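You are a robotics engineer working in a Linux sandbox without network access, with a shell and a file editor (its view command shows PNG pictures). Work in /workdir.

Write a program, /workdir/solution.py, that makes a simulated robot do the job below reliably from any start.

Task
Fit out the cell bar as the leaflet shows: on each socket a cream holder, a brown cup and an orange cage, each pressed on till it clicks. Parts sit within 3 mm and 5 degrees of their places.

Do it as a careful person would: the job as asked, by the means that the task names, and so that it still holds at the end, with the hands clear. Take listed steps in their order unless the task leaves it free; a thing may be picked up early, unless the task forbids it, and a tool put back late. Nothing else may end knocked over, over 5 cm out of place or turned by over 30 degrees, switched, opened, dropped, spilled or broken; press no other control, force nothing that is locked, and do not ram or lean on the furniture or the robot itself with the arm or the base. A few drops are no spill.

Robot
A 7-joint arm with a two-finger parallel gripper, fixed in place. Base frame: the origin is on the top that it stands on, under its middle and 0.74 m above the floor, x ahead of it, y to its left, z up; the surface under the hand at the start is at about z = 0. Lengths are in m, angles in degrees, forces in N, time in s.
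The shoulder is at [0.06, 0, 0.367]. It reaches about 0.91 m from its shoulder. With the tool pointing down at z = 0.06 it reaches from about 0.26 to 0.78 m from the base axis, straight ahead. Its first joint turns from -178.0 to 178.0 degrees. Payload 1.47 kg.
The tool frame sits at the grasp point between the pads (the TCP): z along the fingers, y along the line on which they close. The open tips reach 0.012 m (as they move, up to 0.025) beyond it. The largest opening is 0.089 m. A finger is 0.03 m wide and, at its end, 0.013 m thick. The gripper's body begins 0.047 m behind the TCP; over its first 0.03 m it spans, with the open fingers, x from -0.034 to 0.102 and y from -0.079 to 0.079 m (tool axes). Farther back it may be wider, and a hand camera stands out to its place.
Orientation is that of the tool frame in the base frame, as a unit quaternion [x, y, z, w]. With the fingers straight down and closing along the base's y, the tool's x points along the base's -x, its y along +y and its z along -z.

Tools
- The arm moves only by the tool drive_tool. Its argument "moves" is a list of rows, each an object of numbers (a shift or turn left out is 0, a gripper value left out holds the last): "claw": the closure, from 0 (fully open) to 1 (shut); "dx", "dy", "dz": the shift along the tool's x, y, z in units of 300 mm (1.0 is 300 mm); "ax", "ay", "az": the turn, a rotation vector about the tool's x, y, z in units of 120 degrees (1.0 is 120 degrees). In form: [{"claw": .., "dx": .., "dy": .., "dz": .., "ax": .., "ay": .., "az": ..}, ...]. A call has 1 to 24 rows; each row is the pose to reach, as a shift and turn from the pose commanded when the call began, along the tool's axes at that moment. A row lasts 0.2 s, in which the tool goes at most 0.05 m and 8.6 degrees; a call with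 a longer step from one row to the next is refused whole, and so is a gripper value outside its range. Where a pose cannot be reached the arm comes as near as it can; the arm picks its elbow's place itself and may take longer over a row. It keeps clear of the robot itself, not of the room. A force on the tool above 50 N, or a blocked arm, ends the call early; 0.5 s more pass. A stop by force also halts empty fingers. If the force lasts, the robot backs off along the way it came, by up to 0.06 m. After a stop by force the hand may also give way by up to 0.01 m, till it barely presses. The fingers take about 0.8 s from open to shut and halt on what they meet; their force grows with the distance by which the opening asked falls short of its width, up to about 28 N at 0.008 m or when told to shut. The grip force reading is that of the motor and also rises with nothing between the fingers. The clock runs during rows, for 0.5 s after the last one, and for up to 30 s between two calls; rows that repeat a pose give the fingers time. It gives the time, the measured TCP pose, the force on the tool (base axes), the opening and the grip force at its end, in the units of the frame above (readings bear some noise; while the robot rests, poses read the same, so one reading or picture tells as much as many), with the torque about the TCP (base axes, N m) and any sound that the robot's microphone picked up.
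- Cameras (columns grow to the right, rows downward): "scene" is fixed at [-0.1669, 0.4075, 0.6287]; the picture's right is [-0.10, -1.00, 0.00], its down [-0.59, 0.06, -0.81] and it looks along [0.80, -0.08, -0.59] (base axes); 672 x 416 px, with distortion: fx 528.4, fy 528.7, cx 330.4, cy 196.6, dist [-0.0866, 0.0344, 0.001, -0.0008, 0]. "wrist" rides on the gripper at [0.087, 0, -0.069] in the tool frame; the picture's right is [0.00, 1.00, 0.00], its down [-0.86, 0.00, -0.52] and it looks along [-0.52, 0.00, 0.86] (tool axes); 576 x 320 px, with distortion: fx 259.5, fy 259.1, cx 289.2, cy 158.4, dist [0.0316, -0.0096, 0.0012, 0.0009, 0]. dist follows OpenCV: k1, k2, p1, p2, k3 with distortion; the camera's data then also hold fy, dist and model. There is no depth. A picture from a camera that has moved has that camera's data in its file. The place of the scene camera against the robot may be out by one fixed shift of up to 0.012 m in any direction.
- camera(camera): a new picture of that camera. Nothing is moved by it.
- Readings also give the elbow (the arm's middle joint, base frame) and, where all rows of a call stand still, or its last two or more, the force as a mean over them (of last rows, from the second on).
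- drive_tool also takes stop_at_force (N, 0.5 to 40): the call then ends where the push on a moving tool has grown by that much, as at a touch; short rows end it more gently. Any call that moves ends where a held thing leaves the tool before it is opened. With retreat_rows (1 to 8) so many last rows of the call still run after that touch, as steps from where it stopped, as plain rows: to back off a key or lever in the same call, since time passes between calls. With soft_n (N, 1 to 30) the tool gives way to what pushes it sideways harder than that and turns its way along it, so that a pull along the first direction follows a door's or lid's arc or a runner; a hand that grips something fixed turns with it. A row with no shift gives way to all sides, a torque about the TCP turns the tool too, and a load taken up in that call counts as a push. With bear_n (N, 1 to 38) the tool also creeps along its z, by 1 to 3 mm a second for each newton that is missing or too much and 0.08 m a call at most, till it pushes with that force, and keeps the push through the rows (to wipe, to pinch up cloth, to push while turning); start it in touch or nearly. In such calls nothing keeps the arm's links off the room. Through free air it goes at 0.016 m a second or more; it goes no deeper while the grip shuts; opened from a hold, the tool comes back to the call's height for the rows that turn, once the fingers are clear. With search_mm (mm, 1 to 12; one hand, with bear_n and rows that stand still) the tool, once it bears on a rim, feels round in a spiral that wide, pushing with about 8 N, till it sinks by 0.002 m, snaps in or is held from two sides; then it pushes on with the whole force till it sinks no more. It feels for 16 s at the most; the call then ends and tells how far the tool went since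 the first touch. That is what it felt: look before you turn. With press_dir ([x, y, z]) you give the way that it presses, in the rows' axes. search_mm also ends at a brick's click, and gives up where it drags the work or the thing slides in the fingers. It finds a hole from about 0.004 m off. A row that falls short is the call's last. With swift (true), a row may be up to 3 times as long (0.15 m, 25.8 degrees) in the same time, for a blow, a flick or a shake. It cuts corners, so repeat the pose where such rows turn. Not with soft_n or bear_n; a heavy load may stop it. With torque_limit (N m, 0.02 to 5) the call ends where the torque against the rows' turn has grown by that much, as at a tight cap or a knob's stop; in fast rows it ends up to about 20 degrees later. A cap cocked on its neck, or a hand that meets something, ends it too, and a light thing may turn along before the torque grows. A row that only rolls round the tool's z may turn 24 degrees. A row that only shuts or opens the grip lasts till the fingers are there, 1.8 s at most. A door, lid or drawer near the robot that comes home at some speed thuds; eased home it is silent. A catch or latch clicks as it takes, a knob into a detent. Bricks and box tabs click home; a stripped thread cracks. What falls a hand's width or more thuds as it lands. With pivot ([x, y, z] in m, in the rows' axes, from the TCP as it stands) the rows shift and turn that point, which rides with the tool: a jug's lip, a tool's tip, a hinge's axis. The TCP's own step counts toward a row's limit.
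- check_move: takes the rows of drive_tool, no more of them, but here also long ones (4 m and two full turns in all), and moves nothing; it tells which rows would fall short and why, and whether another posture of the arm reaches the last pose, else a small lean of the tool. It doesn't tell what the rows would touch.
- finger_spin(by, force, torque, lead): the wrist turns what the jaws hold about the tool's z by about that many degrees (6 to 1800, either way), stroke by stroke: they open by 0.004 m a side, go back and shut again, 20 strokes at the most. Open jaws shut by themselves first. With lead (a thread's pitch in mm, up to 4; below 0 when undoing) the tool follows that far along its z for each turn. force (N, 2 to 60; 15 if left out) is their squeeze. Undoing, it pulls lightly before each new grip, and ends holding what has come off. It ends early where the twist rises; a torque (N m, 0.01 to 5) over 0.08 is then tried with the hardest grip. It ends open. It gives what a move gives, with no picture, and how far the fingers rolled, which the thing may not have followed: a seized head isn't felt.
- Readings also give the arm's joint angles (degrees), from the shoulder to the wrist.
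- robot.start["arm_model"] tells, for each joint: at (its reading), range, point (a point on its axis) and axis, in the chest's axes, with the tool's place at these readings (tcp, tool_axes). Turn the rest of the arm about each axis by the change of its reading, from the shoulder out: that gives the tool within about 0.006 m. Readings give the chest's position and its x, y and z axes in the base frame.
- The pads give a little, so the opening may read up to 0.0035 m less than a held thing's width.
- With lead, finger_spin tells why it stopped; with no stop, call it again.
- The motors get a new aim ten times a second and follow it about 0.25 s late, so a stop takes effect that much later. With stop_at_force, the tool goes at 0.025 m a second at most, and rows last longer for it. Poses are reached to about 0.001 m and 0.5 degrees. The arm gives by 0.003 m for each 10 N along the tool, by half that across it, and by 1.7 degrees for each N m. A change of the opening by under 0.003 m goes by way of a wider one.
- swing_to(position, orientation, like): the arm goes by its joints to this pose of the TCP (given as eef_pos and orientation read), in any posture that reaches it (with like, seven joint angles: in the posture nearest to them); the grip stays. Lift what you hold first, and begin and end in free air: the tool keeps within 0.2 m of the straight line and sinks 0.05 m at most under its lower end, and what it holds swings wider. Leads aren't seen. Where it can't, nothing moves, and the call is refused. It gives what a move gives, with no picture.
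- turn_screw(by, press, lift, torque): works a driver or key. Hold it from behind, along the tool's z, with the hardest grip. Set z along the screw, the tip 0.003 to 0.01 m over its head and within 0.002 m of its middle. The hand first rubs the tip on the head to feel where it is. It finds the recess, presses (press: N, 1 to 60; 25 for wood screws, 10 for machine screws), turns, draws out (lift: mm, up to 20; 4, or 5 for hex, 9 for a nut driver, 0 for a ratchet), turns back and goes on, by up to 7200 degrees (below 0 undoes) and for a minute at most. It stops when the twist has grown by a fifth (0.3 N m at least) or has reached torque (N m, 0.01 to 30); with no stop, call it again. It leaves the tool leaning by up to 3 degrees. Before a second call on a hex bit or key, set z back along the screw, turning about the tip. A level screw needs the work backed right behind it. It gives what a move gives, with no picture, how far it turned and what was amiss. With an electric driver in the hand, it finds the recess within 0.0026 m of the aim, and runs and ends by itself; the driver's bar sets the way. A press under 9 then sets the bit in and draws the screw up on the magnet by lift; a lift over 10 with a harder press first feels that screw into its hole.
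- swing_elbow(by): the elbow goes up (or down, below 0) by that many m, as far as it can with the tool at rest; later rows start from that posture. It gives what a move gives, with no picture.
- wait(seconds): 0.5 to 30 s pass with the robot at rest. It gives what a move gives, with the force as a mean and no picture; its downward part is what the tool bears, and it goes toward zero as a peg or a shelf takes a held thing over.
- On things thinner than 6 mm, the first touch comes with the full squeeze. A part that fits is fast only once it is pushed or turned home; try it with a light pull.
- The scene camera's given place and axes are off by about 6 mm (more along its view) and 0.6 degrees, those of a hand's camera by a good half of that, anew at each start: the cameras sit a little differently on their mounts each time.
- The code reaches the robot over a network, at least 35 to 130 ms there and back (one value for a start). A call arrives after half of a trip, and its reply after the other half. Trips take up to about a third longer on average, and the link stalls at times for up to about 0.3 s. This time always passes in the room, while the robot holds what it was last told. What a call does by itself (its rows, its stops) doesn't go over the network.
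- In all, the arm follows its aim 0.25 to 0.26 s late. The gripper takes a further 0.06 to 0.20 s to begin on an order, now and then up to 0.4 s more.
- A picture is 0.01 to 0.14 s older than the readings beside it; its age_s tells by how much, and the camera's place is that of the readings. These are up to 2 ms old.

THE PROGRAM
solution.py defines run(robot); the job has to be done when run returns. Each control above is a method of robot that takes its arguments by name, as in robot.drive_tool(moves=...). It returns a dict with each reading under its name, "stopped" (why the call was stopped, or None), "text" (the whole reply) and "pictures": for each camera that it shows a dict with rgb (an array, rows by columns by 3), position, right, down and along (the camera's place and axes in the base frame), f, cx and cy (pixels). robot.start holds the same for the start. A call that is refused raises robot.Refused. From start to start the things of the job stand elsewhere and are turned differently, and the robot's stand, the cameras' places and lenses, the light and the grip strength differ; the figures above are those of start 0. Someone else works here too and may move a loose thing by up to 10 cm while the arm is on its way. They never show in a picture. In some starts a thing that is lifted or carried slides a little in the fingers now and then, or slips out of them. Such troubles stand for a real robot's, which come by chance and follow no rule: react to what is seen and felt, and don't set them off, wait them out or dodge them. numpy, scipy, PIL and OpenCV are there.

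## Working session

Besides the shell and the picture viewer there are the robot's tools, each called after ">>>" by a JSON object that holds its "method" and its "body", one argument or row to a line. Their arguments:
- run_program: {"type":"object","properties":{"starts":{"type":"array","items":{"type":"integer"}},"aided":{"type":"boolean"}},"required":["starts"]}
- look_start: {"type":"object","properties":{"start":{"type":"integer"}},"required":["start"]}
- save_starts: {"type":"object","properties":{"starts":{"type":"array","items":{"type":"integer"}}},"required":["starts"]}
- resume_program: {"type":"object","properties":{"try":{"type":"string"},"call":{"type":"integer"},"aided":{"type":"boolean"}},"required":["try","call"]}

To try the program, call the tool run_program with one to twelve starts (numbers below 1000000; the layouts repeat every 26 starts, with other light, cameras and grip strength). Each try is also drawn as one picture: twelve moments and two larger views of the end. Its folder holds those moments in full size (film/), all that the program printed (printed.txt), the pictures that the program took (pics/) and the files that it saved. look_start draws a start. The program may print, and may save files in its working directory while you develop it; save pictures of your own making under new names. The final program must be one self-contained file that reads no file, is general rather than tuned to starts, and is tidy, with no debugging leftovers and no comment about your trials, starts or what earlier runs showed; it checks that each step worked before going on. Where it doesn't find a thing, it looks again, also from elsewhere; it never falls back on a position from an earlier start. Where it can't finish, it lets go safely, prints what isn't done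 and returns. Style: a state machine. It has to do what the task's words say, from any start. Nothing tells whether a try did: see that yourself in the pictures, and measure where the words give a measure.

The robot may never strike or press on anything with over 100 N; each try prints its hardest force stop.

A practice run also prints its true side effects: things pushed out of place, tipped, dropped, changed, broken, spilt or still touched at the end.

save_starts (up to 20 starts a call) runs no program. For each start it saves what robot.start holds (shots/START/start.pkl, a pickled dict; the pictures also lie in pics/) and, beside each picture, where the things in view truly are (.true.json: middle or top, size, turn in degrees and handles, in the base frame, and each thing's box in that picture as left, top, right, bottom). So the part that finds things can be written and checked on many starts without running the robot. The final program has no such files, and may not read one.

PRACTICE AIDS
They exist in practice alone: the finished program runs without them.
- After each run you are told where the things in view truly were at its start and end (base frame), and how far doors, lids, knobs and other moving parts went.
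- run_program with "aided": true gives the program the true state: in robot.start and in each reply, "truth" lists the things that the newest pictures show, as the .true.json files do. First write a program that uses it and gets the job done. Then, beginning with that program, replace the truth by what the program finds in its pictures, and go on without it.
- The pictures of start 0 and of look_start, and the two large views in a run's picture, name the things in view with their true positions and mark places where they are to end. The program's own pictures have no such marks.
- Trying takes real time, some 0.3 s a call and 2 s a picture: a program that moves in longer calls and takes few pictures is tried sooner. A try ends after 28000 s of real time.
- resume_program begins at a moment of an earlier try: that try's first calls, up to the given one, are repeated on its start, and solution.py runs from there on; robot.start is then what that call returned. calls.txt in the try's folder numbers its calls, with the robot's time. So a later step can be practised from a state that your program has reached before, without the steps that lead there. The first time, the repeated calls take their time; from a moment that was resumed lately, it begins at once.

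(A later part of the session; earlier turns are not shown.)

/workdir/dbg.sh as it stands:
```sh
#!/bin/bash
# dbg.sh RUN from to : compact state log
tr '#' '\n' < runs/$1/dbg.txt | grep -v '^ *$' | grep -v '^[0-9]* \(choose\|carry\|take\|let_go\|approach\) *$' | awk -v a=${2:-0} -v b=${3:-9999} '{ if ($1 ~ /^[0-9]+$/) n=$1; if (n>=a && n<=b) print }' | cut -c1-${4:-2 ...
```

>>> {"method": "run_program", "body": {
  "starts": [60,61,62,63,64,65,66,67,68,69,70,73]
}}

```text
start 60: the program ran to its end; ended at 699 s after 415 calls; force stops 0; side effects: none; picture: runs/026_start60/film.png
truly, at the start (base frame, m): cup holder middle [0.368, 0.198, 0.008], turned 51.0 degrees; cell cup middle [0.386, 0.436, 0.008], turned 78.0 degrees; queen cage middle [0.617, 0.411, 0.034], turned -124.0 degrees; cup holder middle [0.324, 0.2, 0.008], turned -53.0 degrees; cell cup middle [0.215, 0.432, 0.008], turned 168.0 degrees; queen cage middle [0.303, 0.405, 0.034], turned 146.0 degrees; cup holder middle [0.466, 0.188, 0.008], turned 34.0 degrees; cell cup middle [0.587, 0.268, 0.008], turned 26.0 degrees; queen cage middle [0.484, 0.356, 0.034], turned -66.0 degrees; cup holder middle [0.432, 0.108, 0.008], turned 123.0 degrees; cell cup middle [0.353, 0.369, 0.008], turned -122.0 degrees; queen cage middle [0.317, 0.112, 0.034], turned -17.0 degrees; cup holder middle [0.264, 0.205, 0.008], turned 33.0 degrees; cell cup middle [0.492, 0.088, 0.008], turned 91.0 degrees; queen cage middle [0.548, 0.132, 0.034], turned 59.0 degrees; cell bar leaflet middle [0.397, -0.056, 0.133], turned 176.0 degrees
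truly, at the end (base frame, m): queen cage middle [0.29, 0.275, 0.066], turned -103.0 degrees; cup holder middle [0.49, 0.275, 0.044], turned -13.0 degrees; queen cage middle [0.44, 0.275, 0.065], turned 136.0 degrees; cell cup middle [0.49, 0.275, 0.054], turned 36.0 degrees; queen cage middle [0.34, 0.275, 0.065], turned -46.0 degrees; queen cage middle [0.39, 0.275, 0.065], turned 33.0 degrees; queen cage middle [0.463, 0.206, 0.013], turned -45.0 degrees; cell bar leaflet middle [0.397, -0.056, 0.133], turned 176.0 degrees
CARRY: the cage has slipped: the fingers are 0.0 mm apart
CARRY: a swing was stopped: the held thing left the tool; the commanded pose is now the measured one
CHOOSE: there is no way to take a cage
CHOOSE: there is no way to take a cage
CHOOSE: there is no way to take a cage
CHOOSE: there is no way to take a cage
CHOOSE: there is no way to take a cage
CHOOSE: there is no way to take a cage
CHOOSE: there is no way to take a cage
CHOOSE: there is no way to take a cage
CHOOSE: there is no way to take a cage
CHOOSE: there is no way to take a cage
Not done: cage 1
real 791 s cpu 54 s

start 61: the program ran to its end; ended at 305 s after 181 calls; force stops 0; side effects: none; picture: runs/026_start61/film.png
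truly, at the start (base frame, m): cup holder middle [0.677, 0.205, 0.008], turned -38.0 degrees; cell cup middle [0.401, 0.236, 0.008], turned -37.0 degrees; queen cage middle [0.451, -0.047, 0.034], turned -56.0 degrees; cup holder middle [0.606, -0.006, 0.008], turned 115.0 degrees; cell cup middle [0.542, -0.052, 0.008], turned 2.0 degrees; queen cage middle [0.215, 0.063, 0.034], turned 80.0 degrees; cup holder middle [0.647, 0.044, 0.008], turned -135.0 degrees; cell cup middle [0.32, -0.041, 0.008], turned 69.0 degrees; queen cage middle [0.331, 0.181, 0.034], turned -21.0 degrees; cup holder middle [0.632, 0.175, 0.008], turned -55.0 degrees; cell cup middle [0.407, 0.135, 0.008], turned 13.0 degrees; queen cage middle [0.442, 0.007, 0.034], turned 7.0 degrees; cup holder middle [0.472, 0.223, 0.008], turned 137.0 degrees; cell cup middle [0.65, 0.114, 0.008], turned 128.0 degrees; queen cage middle [0.364, -0.035, 0.034], turned -13.0 degrees
truly, at the end (base frame, m): cup holder middle [0.44, 0.075, 0.044], turned -38.0 degrees; cell cup middle [0.401, 0.236, 0.008], turned -37.0 degrees; queen cage middle [0.451, -0.047, 0.034], turned -56.0 degrees; cup holder middle [0.39, 0.075, 0.044], turned 135.0 degrees; cell cup middle [0.535, -0.027, 0.006], turned 16.0 degrees; queen cage middle [0.215, 0.063, 0.034], turned 80.0 degrees; queen cage middle [0.331, 0.181, 0.034], turned -21.0 degrees; cup holder middle [0.34, 0.075, 0.044], turned 172.0 degrees; cell cup middle [0.407, 0.135, 0.008], turned 13.0 degrees; queen cage middle [0.442, 0.007, 0.034], turned 7.0 degrees; cup holder middle [0.49, 0.075, 0.044], turned 117.0 degrees; cell cup middle [0.65, 0.114, 0.008], turned 128.0 degrees; queen cage middle [0.364, -0.035, 0.034], turned -13.0 degrees
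CARRY: a swing was stopped: the held thing left the tool; the commanded pose is now the measured one
CARRY: a swing was stopped: the held thing left the tool; the commanded pose is now the measured one
Not done: cup 1, cage 1, cup 2, cage 2, cup 3, cage 3, cup 4, cage 4, holder 5, cup 5, cage 5
real 451 s cpu 37 s

start 62: the program ran to its end; ended at 448 s after 257 calls; force stops 0; side effects: none; picture: runs/026_start62/film.png
truly, at the start (base frame, m): cup holder middle [0.315, 0.177, 0.008], turned -26.0 degrees; cell cup middle [0.403, 0.182, 0.008], turned -18.0 degrees; queen cage middle [0.466, 0.165, 0.034], turned 147.0 degrees; cup holder middle [0.421, -0.022, 0.008], turned -163.0 degrees; cell cup middle [0.328, -0.067, 0.008], turned 94.0 degrees; queen cage middle [0.586, 0.224, 0.034], turned -32.0 degrees; cup holder middle [0.437, -0.066, 0.008], turned 53.0 degrees; cell cup middle [0.55, -0.003, 0.008], turned -146.0 degrees; queen cage middle [0.661, 0.062, 0.034], turned 105.0 degrees; cup holder middle [0.365, 0.195, 0.008], turned 72.0 degrees; cell cup middle [0.602, -0.055, 0.008], turned 87.0 degrees; queen cage middle [0.368, -0.109, 0.034], turned -12.0 degrees; cup holder middle [0.606, 0.166, 0.008], turned -140.0 degrees; cell cup middle [0.473, 0.028, 0.008], turned -25.0 degrees; queen cage middle [0.3, -0.013, 0.034], turned 131.0 degrees
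truly, at the end (base frame, m): queen cage middle [0.44, 0.075, 0.065], turned 147.0 degrees; queen cage middle [0.39, 0.075, 0.065], turned 29.0 degrees; queen cage middle [0.34, 0.075, 0.065], turned 115.0 degrees; queen cage middle [0.49, 0.075, 0.065], turned 9.0 degrees; queen cage middle [0.54, 0.075, 0.065], turned 141.0 degrees; cell bar leaflet middle [0.338, -0.255, 0.133], turned -180.0 degrees
All five holders, cups and cages are on.
real 531 s cpu 35 s

start 63: the program ran to its end; ended at 447 s after 248 calls; force stops 0; side effects: none; picture: runs/026_start63/film.png
truly, at the start (base frame, m): cup holder middle [0.451, 0.059, 0.008], turned -140.0 degrees; cell cup middle [0.373, 0.102, 0.008], turned 57.0 degrees; queen cage middle [0.467, -0.024, 0.034], turned -7.0 degrees; cup holder middle [0.633, 0.062, 0.008], turned -169.0 degrees; cell cup middle [0.625, -0.01, 0.008], turned -99.0 degrees; queen cage middle [0.369, 0.017, 0.034], turned -76.0 degrees; cup holder middle [0.202, -0.179, 0.008], turned -62.0 degrees; cell cup middle [0.489, -0.203, 0.008], turned 166.0 degrees; queen cage middle [0.293, 0.003, 0.034], turned 82.0 degrees; cup holder middle [0.539, -0.237, 0.008], turned 125.0 degrees; cell cup middle [0.539, 0.062, 0.008], turned 99.0 degrees; queen cage middle [0.649, -0.054, 0.034], turned -9.0 degrees; cup holder middle [0.527, -0.02, 0.008], turned 120.0 degrees; cell cup middle [0.338, -0.147, 0.008], turned -57.0 degrees; queen cage middle [0.563, -0.188, 0.034], turned -175.0 degrees
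truly, at the end (base frame, m): queen cage middle [0.49, -0.075, 0.065], turned -27.0 degrees; queen cage middle [0.44, -0.075, 0.065], turned -96.0 degrees; queen cage middle [0.54, -0.075, 0.065], turned 72.0 degrees; queen cage middle [0.39, -0.075, 0.065], turned -39.0 degrees; queen cage middle [0.34, -0.075, 0.065], turned -165.0 degrees; cell bar leaflet middle [0.377, -0.401, 0.133], turned 180.0 degrees
All five holders, cups and cages are on.
real 560 s cpu 39 s

start 64: the program ran to its end; ended at 501 s after 289 calls; force stops 0; side effects: none; picture: runs/026_start64/film.png
truly, at the start (base frame, m): cup holder middle [0.219, 0.158, 0.008], turned 118.0 degrees; cell cup middle [0.593, 0.125, 0.008], turned 99.0 degrees; queen cage middle [0.374, -0.083, 0.034], turned -16.0 degrees; cup holder middle [0.384, 0.188, 0.008], turned 164.0 degrees; cell cup middle [0.31, 0.146, 0.008], turned -26.0 degrees; queen cage middle [0.438, 0.173, 0.034], turned -123.0 degrees; cup holder middle [0.328, 0.196, 0.008], turned -114.0 degrees; cell cup middle [0.683, 0.229, 0.008], turned -103.0 degrees; queen cage middle [0.721, 0.135, 0.034], turned -127.0 degrees; cup holder middle [0.478, -0.074, 0.008], turned -96.0 degrees; cell cup middle [0.546, 0.004, 0.008], turned -125.0 degrees; queen cage middle [0.202, 0.095, 0.034], turned -1.0 degrees; cup holder middle [0.537, 0.19, 0.008], turned 8.0 degrees; cell cup middle [0.498, 0.167, 0.008], turned 143.0 degrees; queen cage middle [0.326, -0.008, 0.034], turned 28.0 degrees; cell bar leaflet middle [0.39, -0.254, 0.133], turned 171.0 degrees
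truly, at the end (base frame, m): queen cage middle [0.44, 0.075, 0.065], turned 13.0 degrees; queen cage middle [0.39, 0.075, 0.065], turned -114.0 degrees; queen cage middle [0.34, 0.075, 0.065], turned -127.0 degrees; queen cage middle [0.54, 0.075, 0.065], turned -32.0 degrees; queen cage middle [0.49, 0.075, 0.065], turned 48.0 degrees; cell bar leaflet middle [0.39, -0.254, 0.133], turned 171.0 degrees
TAKE: the fingers closed to 0.0 mm, which does not fit the holder
All five holders, cups and cages are on.
real 585 s cpu 41 s

start 65: the program ran to its end; ended at 476 s after 265 calls; force stops 0; side effects: none; picture: runs/026_start65/film.png
truly, at the start (base frame, m): cup holder middle [0.651, 0.031, 0.008], turned 173.0 degrees; cell cup middle [0.693, 0.032, 0.008], turned -148.0 degrees; queen cage middle [0.303, -0.078, 0.034], turned -61.0 degrees; cup holder middle [0.692, 0.144, 0.008], turned -2.0 degrees; cell cup middle [0.35, 0.081, 0.008], turned 162.0 degrees; queen cage middle [0.417, -0.094, 0.034], turned 97.0 degrees; cup holder middle [0.382, 0.127, 0.008], turned -12.0 degrees; cell cup middle [0.428, 0.169, 0.008], turned 108.0 degrees; queen cage middle [0.515, 0.076, 0.034], turned -46.0 degrees; cup holder middle [0.289, 0.149, 0.008], turned 33.0 degrees; cell cup middle [0.202, -0.001, 0.008], turned 20.0 degrees; queen cage middle [0.639, -0.041, 0.034], turned 54.0 degrees; cup holder middle [0.421, 0.102, 0.008], turned -75.0 degrees; cell cup middle [0.353, -0.139, 0.008], turned -82.0 degrees; queen cage middle [0.208, 0.115, 0.034], turned 80.0 degrees; cell bar leaflet middle [0.474, -0.278, 0.133], turned -179.0 degrees
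truly, at the end (base frame, m): queen cage middle [0.49, 0.025, 0.065], turned -42.0 degrees; queen cage middle [0.39, 0.025, 0.065], turned -164.0 degrees; queen cage middle [0.34, 0.025, 0.065], turned -45.0 degrees; queen cage middle [0.44, 0.025, 0.065], turned 65.0 degrees; queen cage middle [0.54, 0.025, 0.065], turned 61.0 degrees; cell bar leaflet middle [0.474, -0.278, 0.133], turned -179.0 degrees
All five holders, cups and cages are on.
real 550 s cpu 38 s

start 66: the program ran to its end; ended at 436 s after 248 calls; force stops 0; side effects: none; picture: runs/026_start66/film.png
truly, at the start (base frame, m): cup holder middle [0.687, 0.163, 0.008], turned -154.0 degrees; cell cup middle [0.583, -0.006, 0.008], turned 119.0 degrees; queen cage middle [0.593, 0.041, 0.034], turned 2.0 degrees; cup holder middle [0.309, 0.192, 0.008], turned 22.0 degrees; cell cup middle [0.417, -0.038, 0.008], turned 158.0 degrees; queen cage middle [0.223, 0.003, 0.034], turned -115.0 degrees; cup holder middle [0.468, 0.24, 0.008], turned -46.0 degrees; cell cup middle [0.277, 0.015, 0.008], turned 141.0 degrees; queen cage middle [0.52, 0.075, 0.034], turned -20.0 degrees; cup holder middle [0.478, 0.197, 0.008], turned -2.0 degrees; cell cup middle [0.375, 0.229, 0.008], turned 142.0 degrees; queen cage middle [0.393, 0.017, 0.034], turned -63.0 degrees; cup holder middle [0.583, 0.196, 0.008], turned -108.0 degrees; cell cup middle [0.538, 0.233, 0.008], turned -87.0 degrees; queen cage middle [0.447, 0.003, 0.034], turned 95.0 degrees; cell bar leaflet middle [0.442, -0.2, 0.133], turned 170.0 degrees
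truly, at the end (base frame, m): queen cage middle [0.39, 0.125, 0.065], turned 92.0 degrees; queen cage middle [0.54, 0.125, 0.065], turned -105.0 degrees; queen cage middle [0.34, 0.125, 0.065], turned 1.0 degrees; queen cage middle [0.49, 0.125, 0.065], turned -43.0 degrees; queen cage middle [0.44, 0.125, 0.065], turned 105.0 degrees; cell bar leaflet middle [0.442, -0.2, 0.133], turned 170.0 degrees
All five holders, cups and cages are on.
real 531 s cpu 35 s

start 67: the program ran to its end; ended at 469 s after 264 calls; force stops 0; side effects: none; picture: runs/026_start67/film.png
truly, at the start (base frame, m): cup holder middle [0.416, -0.106, 0.008], turned 111.0 degrees; cell cup middle [0.437, 0.128, 0.008], turned -47.0 degrees; queen cage middle [0.498, 0.124, 0.034], turned 163.0 degrees; cup holder middle [0.291, 0.122, 0.008], turned 39.0 degrees; cell cup middle [0.383, 0.105, 0.008], turned 100.0 degrees; queen cage middle [0.362, -0.097, 0.034], turned -180.0 degrees; cup holder middle [0.239, 0.117, 0.008], turned 101.0 degrees; cell cup middle [0.255, -0.067, 0.008], turned -155.0 degrees; queen cage middle [0.309, 0.167, 0.034], turned -85.0 degrees; cup holder middle [0.552, 0.167, 0.008], turned 119.0 degrees; cell cup middle [0.306, 0.079, 0.008], turned -83.0 degrees; queen cage middle [0.207, -0.113, 0.034], turned 61.0 degrees; cup holder middle [0.576, 0.112, 0.008], turned -36.0 degrees; cell cup middle [0.205, 0.171, 0.008], turned -16.0 degrees; queen cage middle [0.169, -0.01, 0.034], turned -107.0 degrees
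truly, at the end (base frame, m): queen cage middle [0.29, 0.025, 0.065], turned 23.0 degrees; queen cage middle [0.39, 0.025, 0.065], turned -160.0 degrees; queen cage middle [0.34, 0.025, 0.065], turned -96.0 degrees; queen cage middle [0.44, 0.025, 0.065], turned 90.0 degrees; queen cage middle [0.49, 0.025, 0.065], turned -98.0 degrees; cell bar leaflet middle [0.384, -0.312, 0.133], turned 168.0 degrees
All five holders, cups and cages are on.
real 604 s cpu 40 s

start 68: the program ran to its end; ended at 729 s after 398 calls; force stops 0; side effects: none; picture: runs/026_start68/film.png
truly, at the start (base frame, m): cup holder middle [0.42, -0.222, 0.008], turned 16.0 degrees; cell cup middle [0.533, -0.136, 0.008], turned -72.0 degrees; queen cage middle [0.593, -0.052, 0.034], turned 0.0 degrees; cup holder middle [0.449, 0.009, 0.008], turned 126.0 degrees; cell cup middle [0.327, -0.136, 0.008], turned 26.0 degrees; queen cage middle [0.261, 0.037, 0.034], turned 42.0 degrees; cup holder middle [0.27, -0.152, 0.008], turned 111.0 degrees; queen cage middle [0.456, 0.054, 0.034], turned -168.0 degrees; cup holder middle [0.543, -0.085, 0.008], turned 14.0 degrees; cell cup middle [0.097, -0.15, 0.008], turned -164.0 degrees; queen cage middle [0.432, -0.152, 0.034], turned 89.0 degrees; cup holder middle [0.341, -0.014, 0.008], turned 30.0 degrees; cell cup middle [0.236, -0.241, 0.008], turned 1.0 degrees; queen cage middle [0.37, -0.2, 0.034], turned -14.0 degrees; cell bar leaflet middle [0.325, -0.404, 0.133], turned 176.0 degrees
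truly, at the end (base frame, m): cup holder middle [0.24, -0.075, 0.044], turned 26.0 degrees; cell cup middle [0.24, -0.075, 0.054], turned -52.0 degrees; queen cage middle [0.614, -0.024, 0.014], turned -34.0 degrees; cup holder middle [0.441, -0.075, 0.045], turned 34.0 degrees; cell cup middle [0.34, -0.075, 0.054], turned 36.0 degrees; queen cage middle [0.369, 0.033, 0.034], turned 42.0 degrees; cup holder middle [0.29, -0.075, 0.044], turned 151.0 degrees; cell cup middle [0.39, -0.075, 0.054], turned -29.0 degrees; queen cage middle [0.46, 0.035, 0.034], turned -158.0 degrees; cup holder middle [0.34, -0.075, 0.044], turned 3.0 degrees; cell cup middle [0.17, -0.29, 0.008], turned 93.0 degrees; queen cage middle [0.451, -0.186, 0.034], turned 89.0 degrees; cup holder middle [0.39, -0.075, 0.044], turned 20.0 degrees; cell cup middle [0.29, -0.075, 0.054], turned 21.0 degrees; queen cage middle [0.359, -0.196, 0.034], turned -14.0 degrees; cell bar leaflet middle [0.322, -0.407, 0.133], turned 177.0 degrees
CARRY: the cup has slipped: the fingers are 0.1 mm apart
TAKE: the way up was stopped: stopped in row 6: the held thing left the tool; the commanded pose is now the measured one
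CHOOSE: there is no way to take a cup
CHOOSE: there is no way to take a cup
CHOOSE: there is no way to take a cup
CHOOSE: there is no way to take a cup
CHOOSE: there is no way to take a cup
CHOOSE: there is no way to take a cup
CHOOSE: there is no way to take a cup
CHOOSE: there is no way to take a cup
CHOOSE: there is no way to take a cup
CHOOSE: there is no way to take a cup
Not done: cage 1, cage 2, cage 3, cage 4, cup 5, cage 5
real 759 s cpu 79 s

start 69: the program ran to its end; ended at 452 s after 252 calls; force stops 0; side effects: none; picture: runs/026_start69/film.png
truly, at the start (base frame, m): cup holder middle [0.49, -0.177, 0.008], turned -172.0 degrees; cell cup middle [0.305, 0.062, 0.008], turned 121.0 degrees; queen cage middle [0.533, 0.081, 0.034], turned 180.0 degrees; cup holder middle [0.579, -0.15, 0.008], turned -18.0 degrees; cell cup middle [0.37, -0.11, 0.008], turned -41.0 degrees; queen cage middle [0.337, 0.141, 0.034], turned 102.0 degrees; cup holder middle [0.309, -0.098, 0.008], turned 62.0 degrees; cell cup middle [0.662, 0.039, 0.008], turned -149.0 degrees; queen cage middle [0.649, -0.065, 0.034], turned -108.0 degrees; cup holder middle [0.292, 0.112, 0.008], turned -37.0 degrees; cell cup middle [0.464, -0.105, 0.008], turned -23.0 degrees; queen cage middle [0.367, 0.043, 0.034], turned -128.0 degrees; cup holder middle [0.424, -0.094, 0.008], turned -169.0 degrees; cell cup middle [0.209, -0.109, 0.008], turned -172.0 degrees; queen cage middle [0.221, -0.176, 0.034], turned 97.0 degrees; cell bar leaflet middle [0.466, -0.364, 0.133], turned -169.0 degrees
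truly, at the end (base frame, m): queen cage middle [0.39, -0.025, 0.065], turned 170.0 degrees; queen cage middle [0.34, -0.025, 0.065], turned 82.0 degrees; queen cage middle [0.29, -0.025, 0.065], turned 23.0 degrees; queen cage middle [0.44, -0.025, 0.065], turned -158.0 degrees; queen cage middle [0.49, -0.025, 0.065], turned 136.0 degrees; cell bar leaflet middle [0.466, -0.364, 0.133], turned -169.0 degrees
All five holders, cups and cages are on.
real 543 s cpu 38 s

start 70: the program ran to its end; ended at 517 s after 287 calls; force stops 0; side effects: none; picture: runs/026_start70/film.png
truly, at the start (base frame, m): cup holder middle [0.603, -0.177, 0.008], turned 44.0 degrees; cell cup middle [0.625, 0.109, 0.008], turned -131.0 degrees; queen cage middle [0.211, -0.04, 0.034], turned -145.0 degrees; cup holder middle [0.465, 0.114, 0.008], turned 139.0 degrees; cell cup middle [0.696, 0.082, 0.008], turned 52.0 degrees; queen cage middle [0.654, -0.066, 0.034], turned 41.0 degrees; cup holder middle [0.404, 0.081, 0.008], turned 140.0 degrees; cell cup middle [0.541, 0.107, 0.008], turned -37.0 degrees; queen cage middle [0.263, -0.133, 0.034], turned -145.0 degrees; cup holder middle [0.419, -0.169, 0.008], turned -166.0 degrees; cell cup middle [0.454, -0.192, 0.008], turned 158.0 degrees; queen cage middle [0.346, -0.185, 0.034], turned -56.0 degrees; cup holder middle [0.422, 0.146, 0.008], turned -137.0 degrees; cell cup middle [0.201, 0.102, 0.008], turned -132.0 degrees; queen cage middle [0.257, 0.05, 0.034], turned -161.0 degrees; cell bar leaflet middle [0.409, -0.355, 0.133], turned -175.0 degrees
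truly, at the end (base frame, m): queen cage middle [0.54, -0.025, 0.065], turned -135.0 degrees; queen cage middle [0.39, -0.025, 0.065], turned 31.0 degrees; queen cage middle [0.44, -0.025, 0.065], turned -115.0 degrees; queen cage middle [0.34, -0.025, 0.065], turned -36.0 degrees; queen cage middle [0.49, -0.025, 0.065], turned 179.0 degrees; cell bar leaflet middle [0.409, -0.355, 0.133], turned -175.0 degrees
TAKE: the fingers closed to 0.0 mm, which does not fit the holder
All five holders, cups and cages are on.
real 646 s cpu 42 s

start 73: the program ran to its end; ended at 493 s after 286 calls; force stops 0; side effects: none; picture: runs/026_start73/film.png
truly, at the start (base frame, m): cup holder middle [0.764, 0.27, 0.008], turned -140.0 degrees; cell cup middle [0.801, 0.37, 0.008], turned 21.0 degrees; queen cage middle [0.277, 0.157, 0.034], turned -43.0 degrees; cup holder middle [0.248, 0.346, 0.008], turned 43.0 degrees; cell cup middle [0.356, 0.36, 0.008], turned 116.0 degrees; queen cage middle [0.657, 0.127, 0.034], turned 19.0 degrees; cup holder middle [0.608, 0.407, 0.008], turned 74.0 degrees; cell cup middle [0.44, 0.423, 0.008], turned -64.0 degrees; queen cage middle [0.549, 0.409, 0.034], turned 13.0 degrees; cup holder middle [0.331, 0.183, 0.008], turned -94.0 degrees; cell cup middle [0.288, 0.363, 0.008], turned 128.0 degrees; queen cage middle [0.467, 0.218, 0.034], turned -148.0 degrees; cup holder middle [0.46, 0.366, 0.008], turned -44.0 degrees; cell cup middle [0.389, 0.385, 0.008], turned -88.0 degrees; queen cage middle [0.491, 0.138, 0.034], turned 155.0 degrees
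truly, at the end (base frame, m): queen cage middle [0.54, 0.275, 0.065], turned -44.0 degrees; queen cage middle [0.44, 0.275, 0.065], turned 89.0 degrees; queen cage middle [0.39, 0.275, 0.065], turned 24.0 degrees; queen cage middle [0.59, 0.275, 0.065], turned -117.0 degrees; queen cage middle [0.49, 0.275, 0.065], turned -175.0 degrees; cell bar leaflet middle [0.545, -0.04, 0.133], turned 175.0 degrees
All five holders, cups and cages are on.
real 587 s cpu 38 s
```

```bash
cd /workdir; ./dbg.sh 026_start60 200 999 | cut -c1-220; echo ======; ./dbg.sh 026_start61 0 999 | cut -c1-220
```

```text
201 press miss [-0.1 -0.4 -0.3]  
  cage(0.549,0.132,0.034 up) -> 2 tilt 0/0 x 0.000 cost 0.0  
215 carry CARRY: the cage has slipped: the fingers are 0.0 mm apart
216 recover  
218 inspect  
223 search  
227 search  
231 search  
235 search  
239 search  
243 search  
247 search +cage(0.785,-0.015,0.013 ly59?) 
251 study +cage(0.784,-0.014,0.013 ly59) -cage(0.785,-0.015,0.013 ly59?) 
  cage(0.317,0.112,0.034 up) -> 2 tilt 0/0 x 0.000 cost 0.2  
270 press miss [-0.9  0.1 -0.2]  
  cage(0.302,0.405,0.034 up) -> 1 tilt 0/0 x 0.000 cost 0.1  
284 press miss [-0.4 -0.3  0. ]  
  cage(0.784,-0.014,0.013 ly59) -> None tilt 10/10 x -0.002 cost 2.2  
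297 carry CARRY: a swing was stopped: the held thing left the tool; the commanded pose is now the measured one
298 recover  
300 inspect +cage(0.463,0.207,0.013 ly46?) 
305 study +cage(0.463,0.207,0.013 ly46) -cage(0.463,0.207,0.013 ly46?) 
314 choose CHOOSE: there is no way to take a cage
314 recover  
316 study +cage(0.463,0.207,0.013 ly46) -cage(0.463,0.207,0.013 ly46?) 
325 choose CHOOSE: there is no way to take a cage
325 recover  
327 study +cage(0.463,0.207,0.013 ly46) -cage(0.463,0.207,0.013 ly46?) 
336 choose CHOOSE: there is no way to take a cage
336 recover  
338 study +cage(0.463,0.207,0.013 ly46) -cage(0.463,0.207,0.013 ly46?) 
347 choose CHOOSE: there is no way to take a cage
347 recover  
349 study +cage(0.463,0.207,0.013 ly46) -cage(0.463,0.207,0.013 ly46?) 
358 choose CHOOSE: there is no way to take a cage
358 recover  
360 study +cage(0.463,0.207,0.013 ly46) -cage(0.463,0.207,0.013 ly46?) 
369 choose CHOOSE: there is no way to take a cage
369 recover  
371 study +cage(0.463,0.207,0.013 ly46) -cage(0.463,0.207,0.013 ly46?) 
380 choose CHOOSE: there is no way to take a cage
380 recover  
382 study +cage(0.463,0.207,0.013 ly46) -cage(0.463,0.207,0.013 ly46?) 
391 choose CHOOSE: there is no way to take a cage
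391 recover  
393 study +cage(0.463,0.207,0.013 ly46) -cage(0.463,0.207,0.013 ly46?) 
402 choose CHOOSE: there is no way to take a cage
402 recover  
404 study +cage(0.463,0.207,0.013 ly46) -cage(0.463,0.207,0.013 ly46?) 
413 choose CHOOSE: there is no way to take a cage
413 recover  
415 park  Not done: cage 1
======
1 find_bar  
3 survey [-0.     -0.001   0.003  -0.0008  0.0045 -0.0036] Frame(origin=array([0.44143009, 0.07421781, 0.        ]), angle=np.float64(-0.041939802183528385)) [5, 5, 5] [] 
  holder(0.633,0.174,0.008 up) -> 0 tilt 0/0 x 0.000 cost 0.6  
30 press miss [-0.7  0.8 -1.8]  
  holder(0.648,0.043,0.008 up) -> 1 tilt 0/0 x 0.000 cost 0.0  
43 carry CARRY: a swing was stopped: the held thing left the tool; the commanded pose is now the measured one
44 recover  
46 inspect +holder(0.543,-0.064,0.009 ly99?) +cup(0.537,-0.029,0.006 ly108?) -cup(0.543,-0.052,0.007 up) 
51 study +holder(0.542,-0.064,0.009 ly-177) +cup(0.536,-0.028,0.006 ly105) -holder(0.543,-0.064,0.009 ly99?) -cup(0.537,-0.029,0.006 ly108?) 
  holder(0.608,-0.007,0.008 up) -> 1 tilt 0/0 x 0.000 cost 0.0  
68 press miss [-1.3  0.4 -0.1]  
  holder(0.678,0.204,0.008 up) -> 2 tilt 0/0 x 0.000 cost 0.0  
83 press miss [-1.1 -0.8  0.3]  
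  holder(0.474,0.222,0.008 up) -> 3 tilt 0/0 x 0.000 cost 0.1  
99 press miss [-1.2 -0.4 -0.3]  
  holder(0.542,-0.064,0.009 ly-177) -> None tilt 0/0 x 0.000 cost 3.5  
113 put_down 
120 study +holder(0.613,-0.026,0.009 ly-172) -holder(0.612,-0.027,0.009 ly-170?) 
  holder(0.613,-0.026,0.009 ly-172) -> None tilt 0/66 x -0.011 cost 1.6  
137 carry CARRY: a swing was stopped: the held thing left the tool; the commanded pose is now the measured one
138 recover  
140 inspect  
145 search  
149 search  
153 search  
157 search  
161 search  
165 search  
169 search  
173 search  
177 search  
181 search  
181 choose No holder is to be found.
181 park  Not done: cup 1, cage 1, cup 2, cage 2, cup 3, cage 3, cup 4, cage 4, holder 5, cup 5, cage 5
```

```bash
cd /workdir && ./dbg.sh 026_start68 0 999 | cut -c1-240
```

```text
1 find_bar  
3 survey [-0.0007  0.0012  0.0023  0.0054 -0.0008  0.0009] Frame(origin=array([ 0.34021713, -0.07630545,  0.        ]), angle=np.float64(0.1237935887749977)) [5, 5, 5] [] 
  holder(0.421,-0.223,0.008 up) -> 0 tilt -20/-20 x 0.008 cost 5.6  
30 press miss [ 0.3  1.1 -0.2]  
  holder(0.270,-0.153,0.008 up) -> 1 tilt -10/-10 x 0.004 cost 2.3  
43 press miss [0.9 1.  0. ]  
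  holder(0.544,-0.086,0.008 up) -> 2 tilt 0/0 x 0.000 cost 0.3  
56 press miss [-0.4  1.   0.2]  
  holder(0.342,-0.016,0.008 up) -> 3 tilt 0/0 x 0.000 cost 0.4  
70 press miss [-0.4  0.1 -0.2]  
  holder(0.449,0.008,0.008 up) -> 4 tilt 0/0 x 0.000 cost 1.0  
84 press miss [-0.6  0.8  1. ]  
89 inspect  
  cup(0.533,-0.136,0.007 up) -> 0 tilt -20/-20 x 0.010 cost 5.1  
102 press miss [ 1.   0.7 -0.2]  
  cup(0.237,-0.242,0.007 up) -> 1 tilt -10/-10 x 0.004 cost 2.1  
116 press miss [0.9 0.8 0.1]  
  cup(0.328,-0.137,0.007 up) -> 2 tilt 0/0 x 0.000 cost 0.3  
129 press miss [ 0.3 -0.   0.2]  
  cup(0.098,-0.152,0.007 up) -> 3 tilt -20/-20 x 0.010 cost 10.6  
142 carry CARRY: the cup has slipped: the fingers are 0.1 mm apart
142 recover  
144 inspect  
149 search  
153 search +cup(0.168,-0.291,0.006 ly4?) 
157 study -cup(0.168,-0.291,0.006 ly4?) 
165 search +cup(0.172,-0.288,0.007 up?) 
170 study -cup(0.172,-0.288,0.007 up?) 
181 search  
185 search +cup(0.170,-0.291,0.007 down?) 
189 study +cup(0.170,-0.290,0.007 down) -cup(0.170,-0.291,0.007 down?) 
  cage(0.261,0.036,0.034 up) -> None tilt -20/-20 x 0.013 cost 4.5  
208 put_down 
  cup(0.209,0.013,0.007 up) -> 3 tilt -20/-20 x 0.010 cost 5.0  
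225 press miss [ 0.   0.9 -0.1]  
  cage(0.371,-0.201,0.034 up) -> None tilt 0/0 x 0.000 cost 0.0  
242 put_down 
  cage(0.432,-0.153,0.034 up) -> None tilt 0/0 x 0.000 cost 0.0  
258 put_down 
  cage(0.456,0.054,0.034 up) -> None tilt 0/0 x 0.000 cost 0.0  
276 put_down 
  cage(0.593,-0.053,0.034 up) -> None tilt 0/0 x 0.000 cost 0.0  
286 take TAKE: the way up was stopped: stopped in row 6: the held thing left the tool; the commanded pose is now the measured one
290 recover  
293 inspect +cage(0.615,-0.024,0.013 ly55?) 
298 choose CHOOSE: there is no way to take a cup
298 recover  
300 study +cup(0.169,-0.290,0.007 up) -cup(0.170,-0.290,0.007 down?) 
311 choose CHOOSE: there is no way to take a cup
311 recover  
313 study +cup(0.171,-0.293,0.006 ly121) -cup(0.169,-0.290,0.007 up?) 
323 choose CHOOSE: there is no way to take a cup
323 recover  
325 study +cup(0.171,-0.293,0.006 ly120) -cup(0.171,-0.293,0.006 ly121?) 
332 choose CHOOSE: there is no way to take a cup
332 recover  
334 study +cup(0.169,-0.291,0.007 down) -cup(0.171,-0.293,0.006 ly120?) 
342 choose CHOOSE: there is no way to take a cup
342 recover  
344 study +cup(0.169,-0.290,0.007 up) -cup(0.169,-0.291,0.007 down?) 
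354 choose CHOOSE: there is no way to take a cup
354 recover  
356 study +cup(0.171,-0.293,0.006 ly120) -cup(0.169,-0.290,0.007 up?) 
366 choose CHOOSE: there is no way to take a cup
366 recover  
368 study +cup(0.169,-0.289,0.007 up) -cup(0.171,-0.293,0.006 ly120?) 
375 choose CHOOSE: there is no way to take a cup
375 recover  
377 study +cup(0.170,-0.292,0.006 ly86) -cup(0.169,-0.289,0.007 up?) 
387 choose CHOOSE: there is no way to take a cup
387 recover  
389 study +cup(0.169,-0.292,0.007 down) -cup(0.170,-0.292,0.006 ly86?) 
396 choose CHOOSE: there is no way to take a cup
396 recover  
398 park  Not done: cage 1, cage 2, cage 3, cage 4, cup 5, cage 5
```

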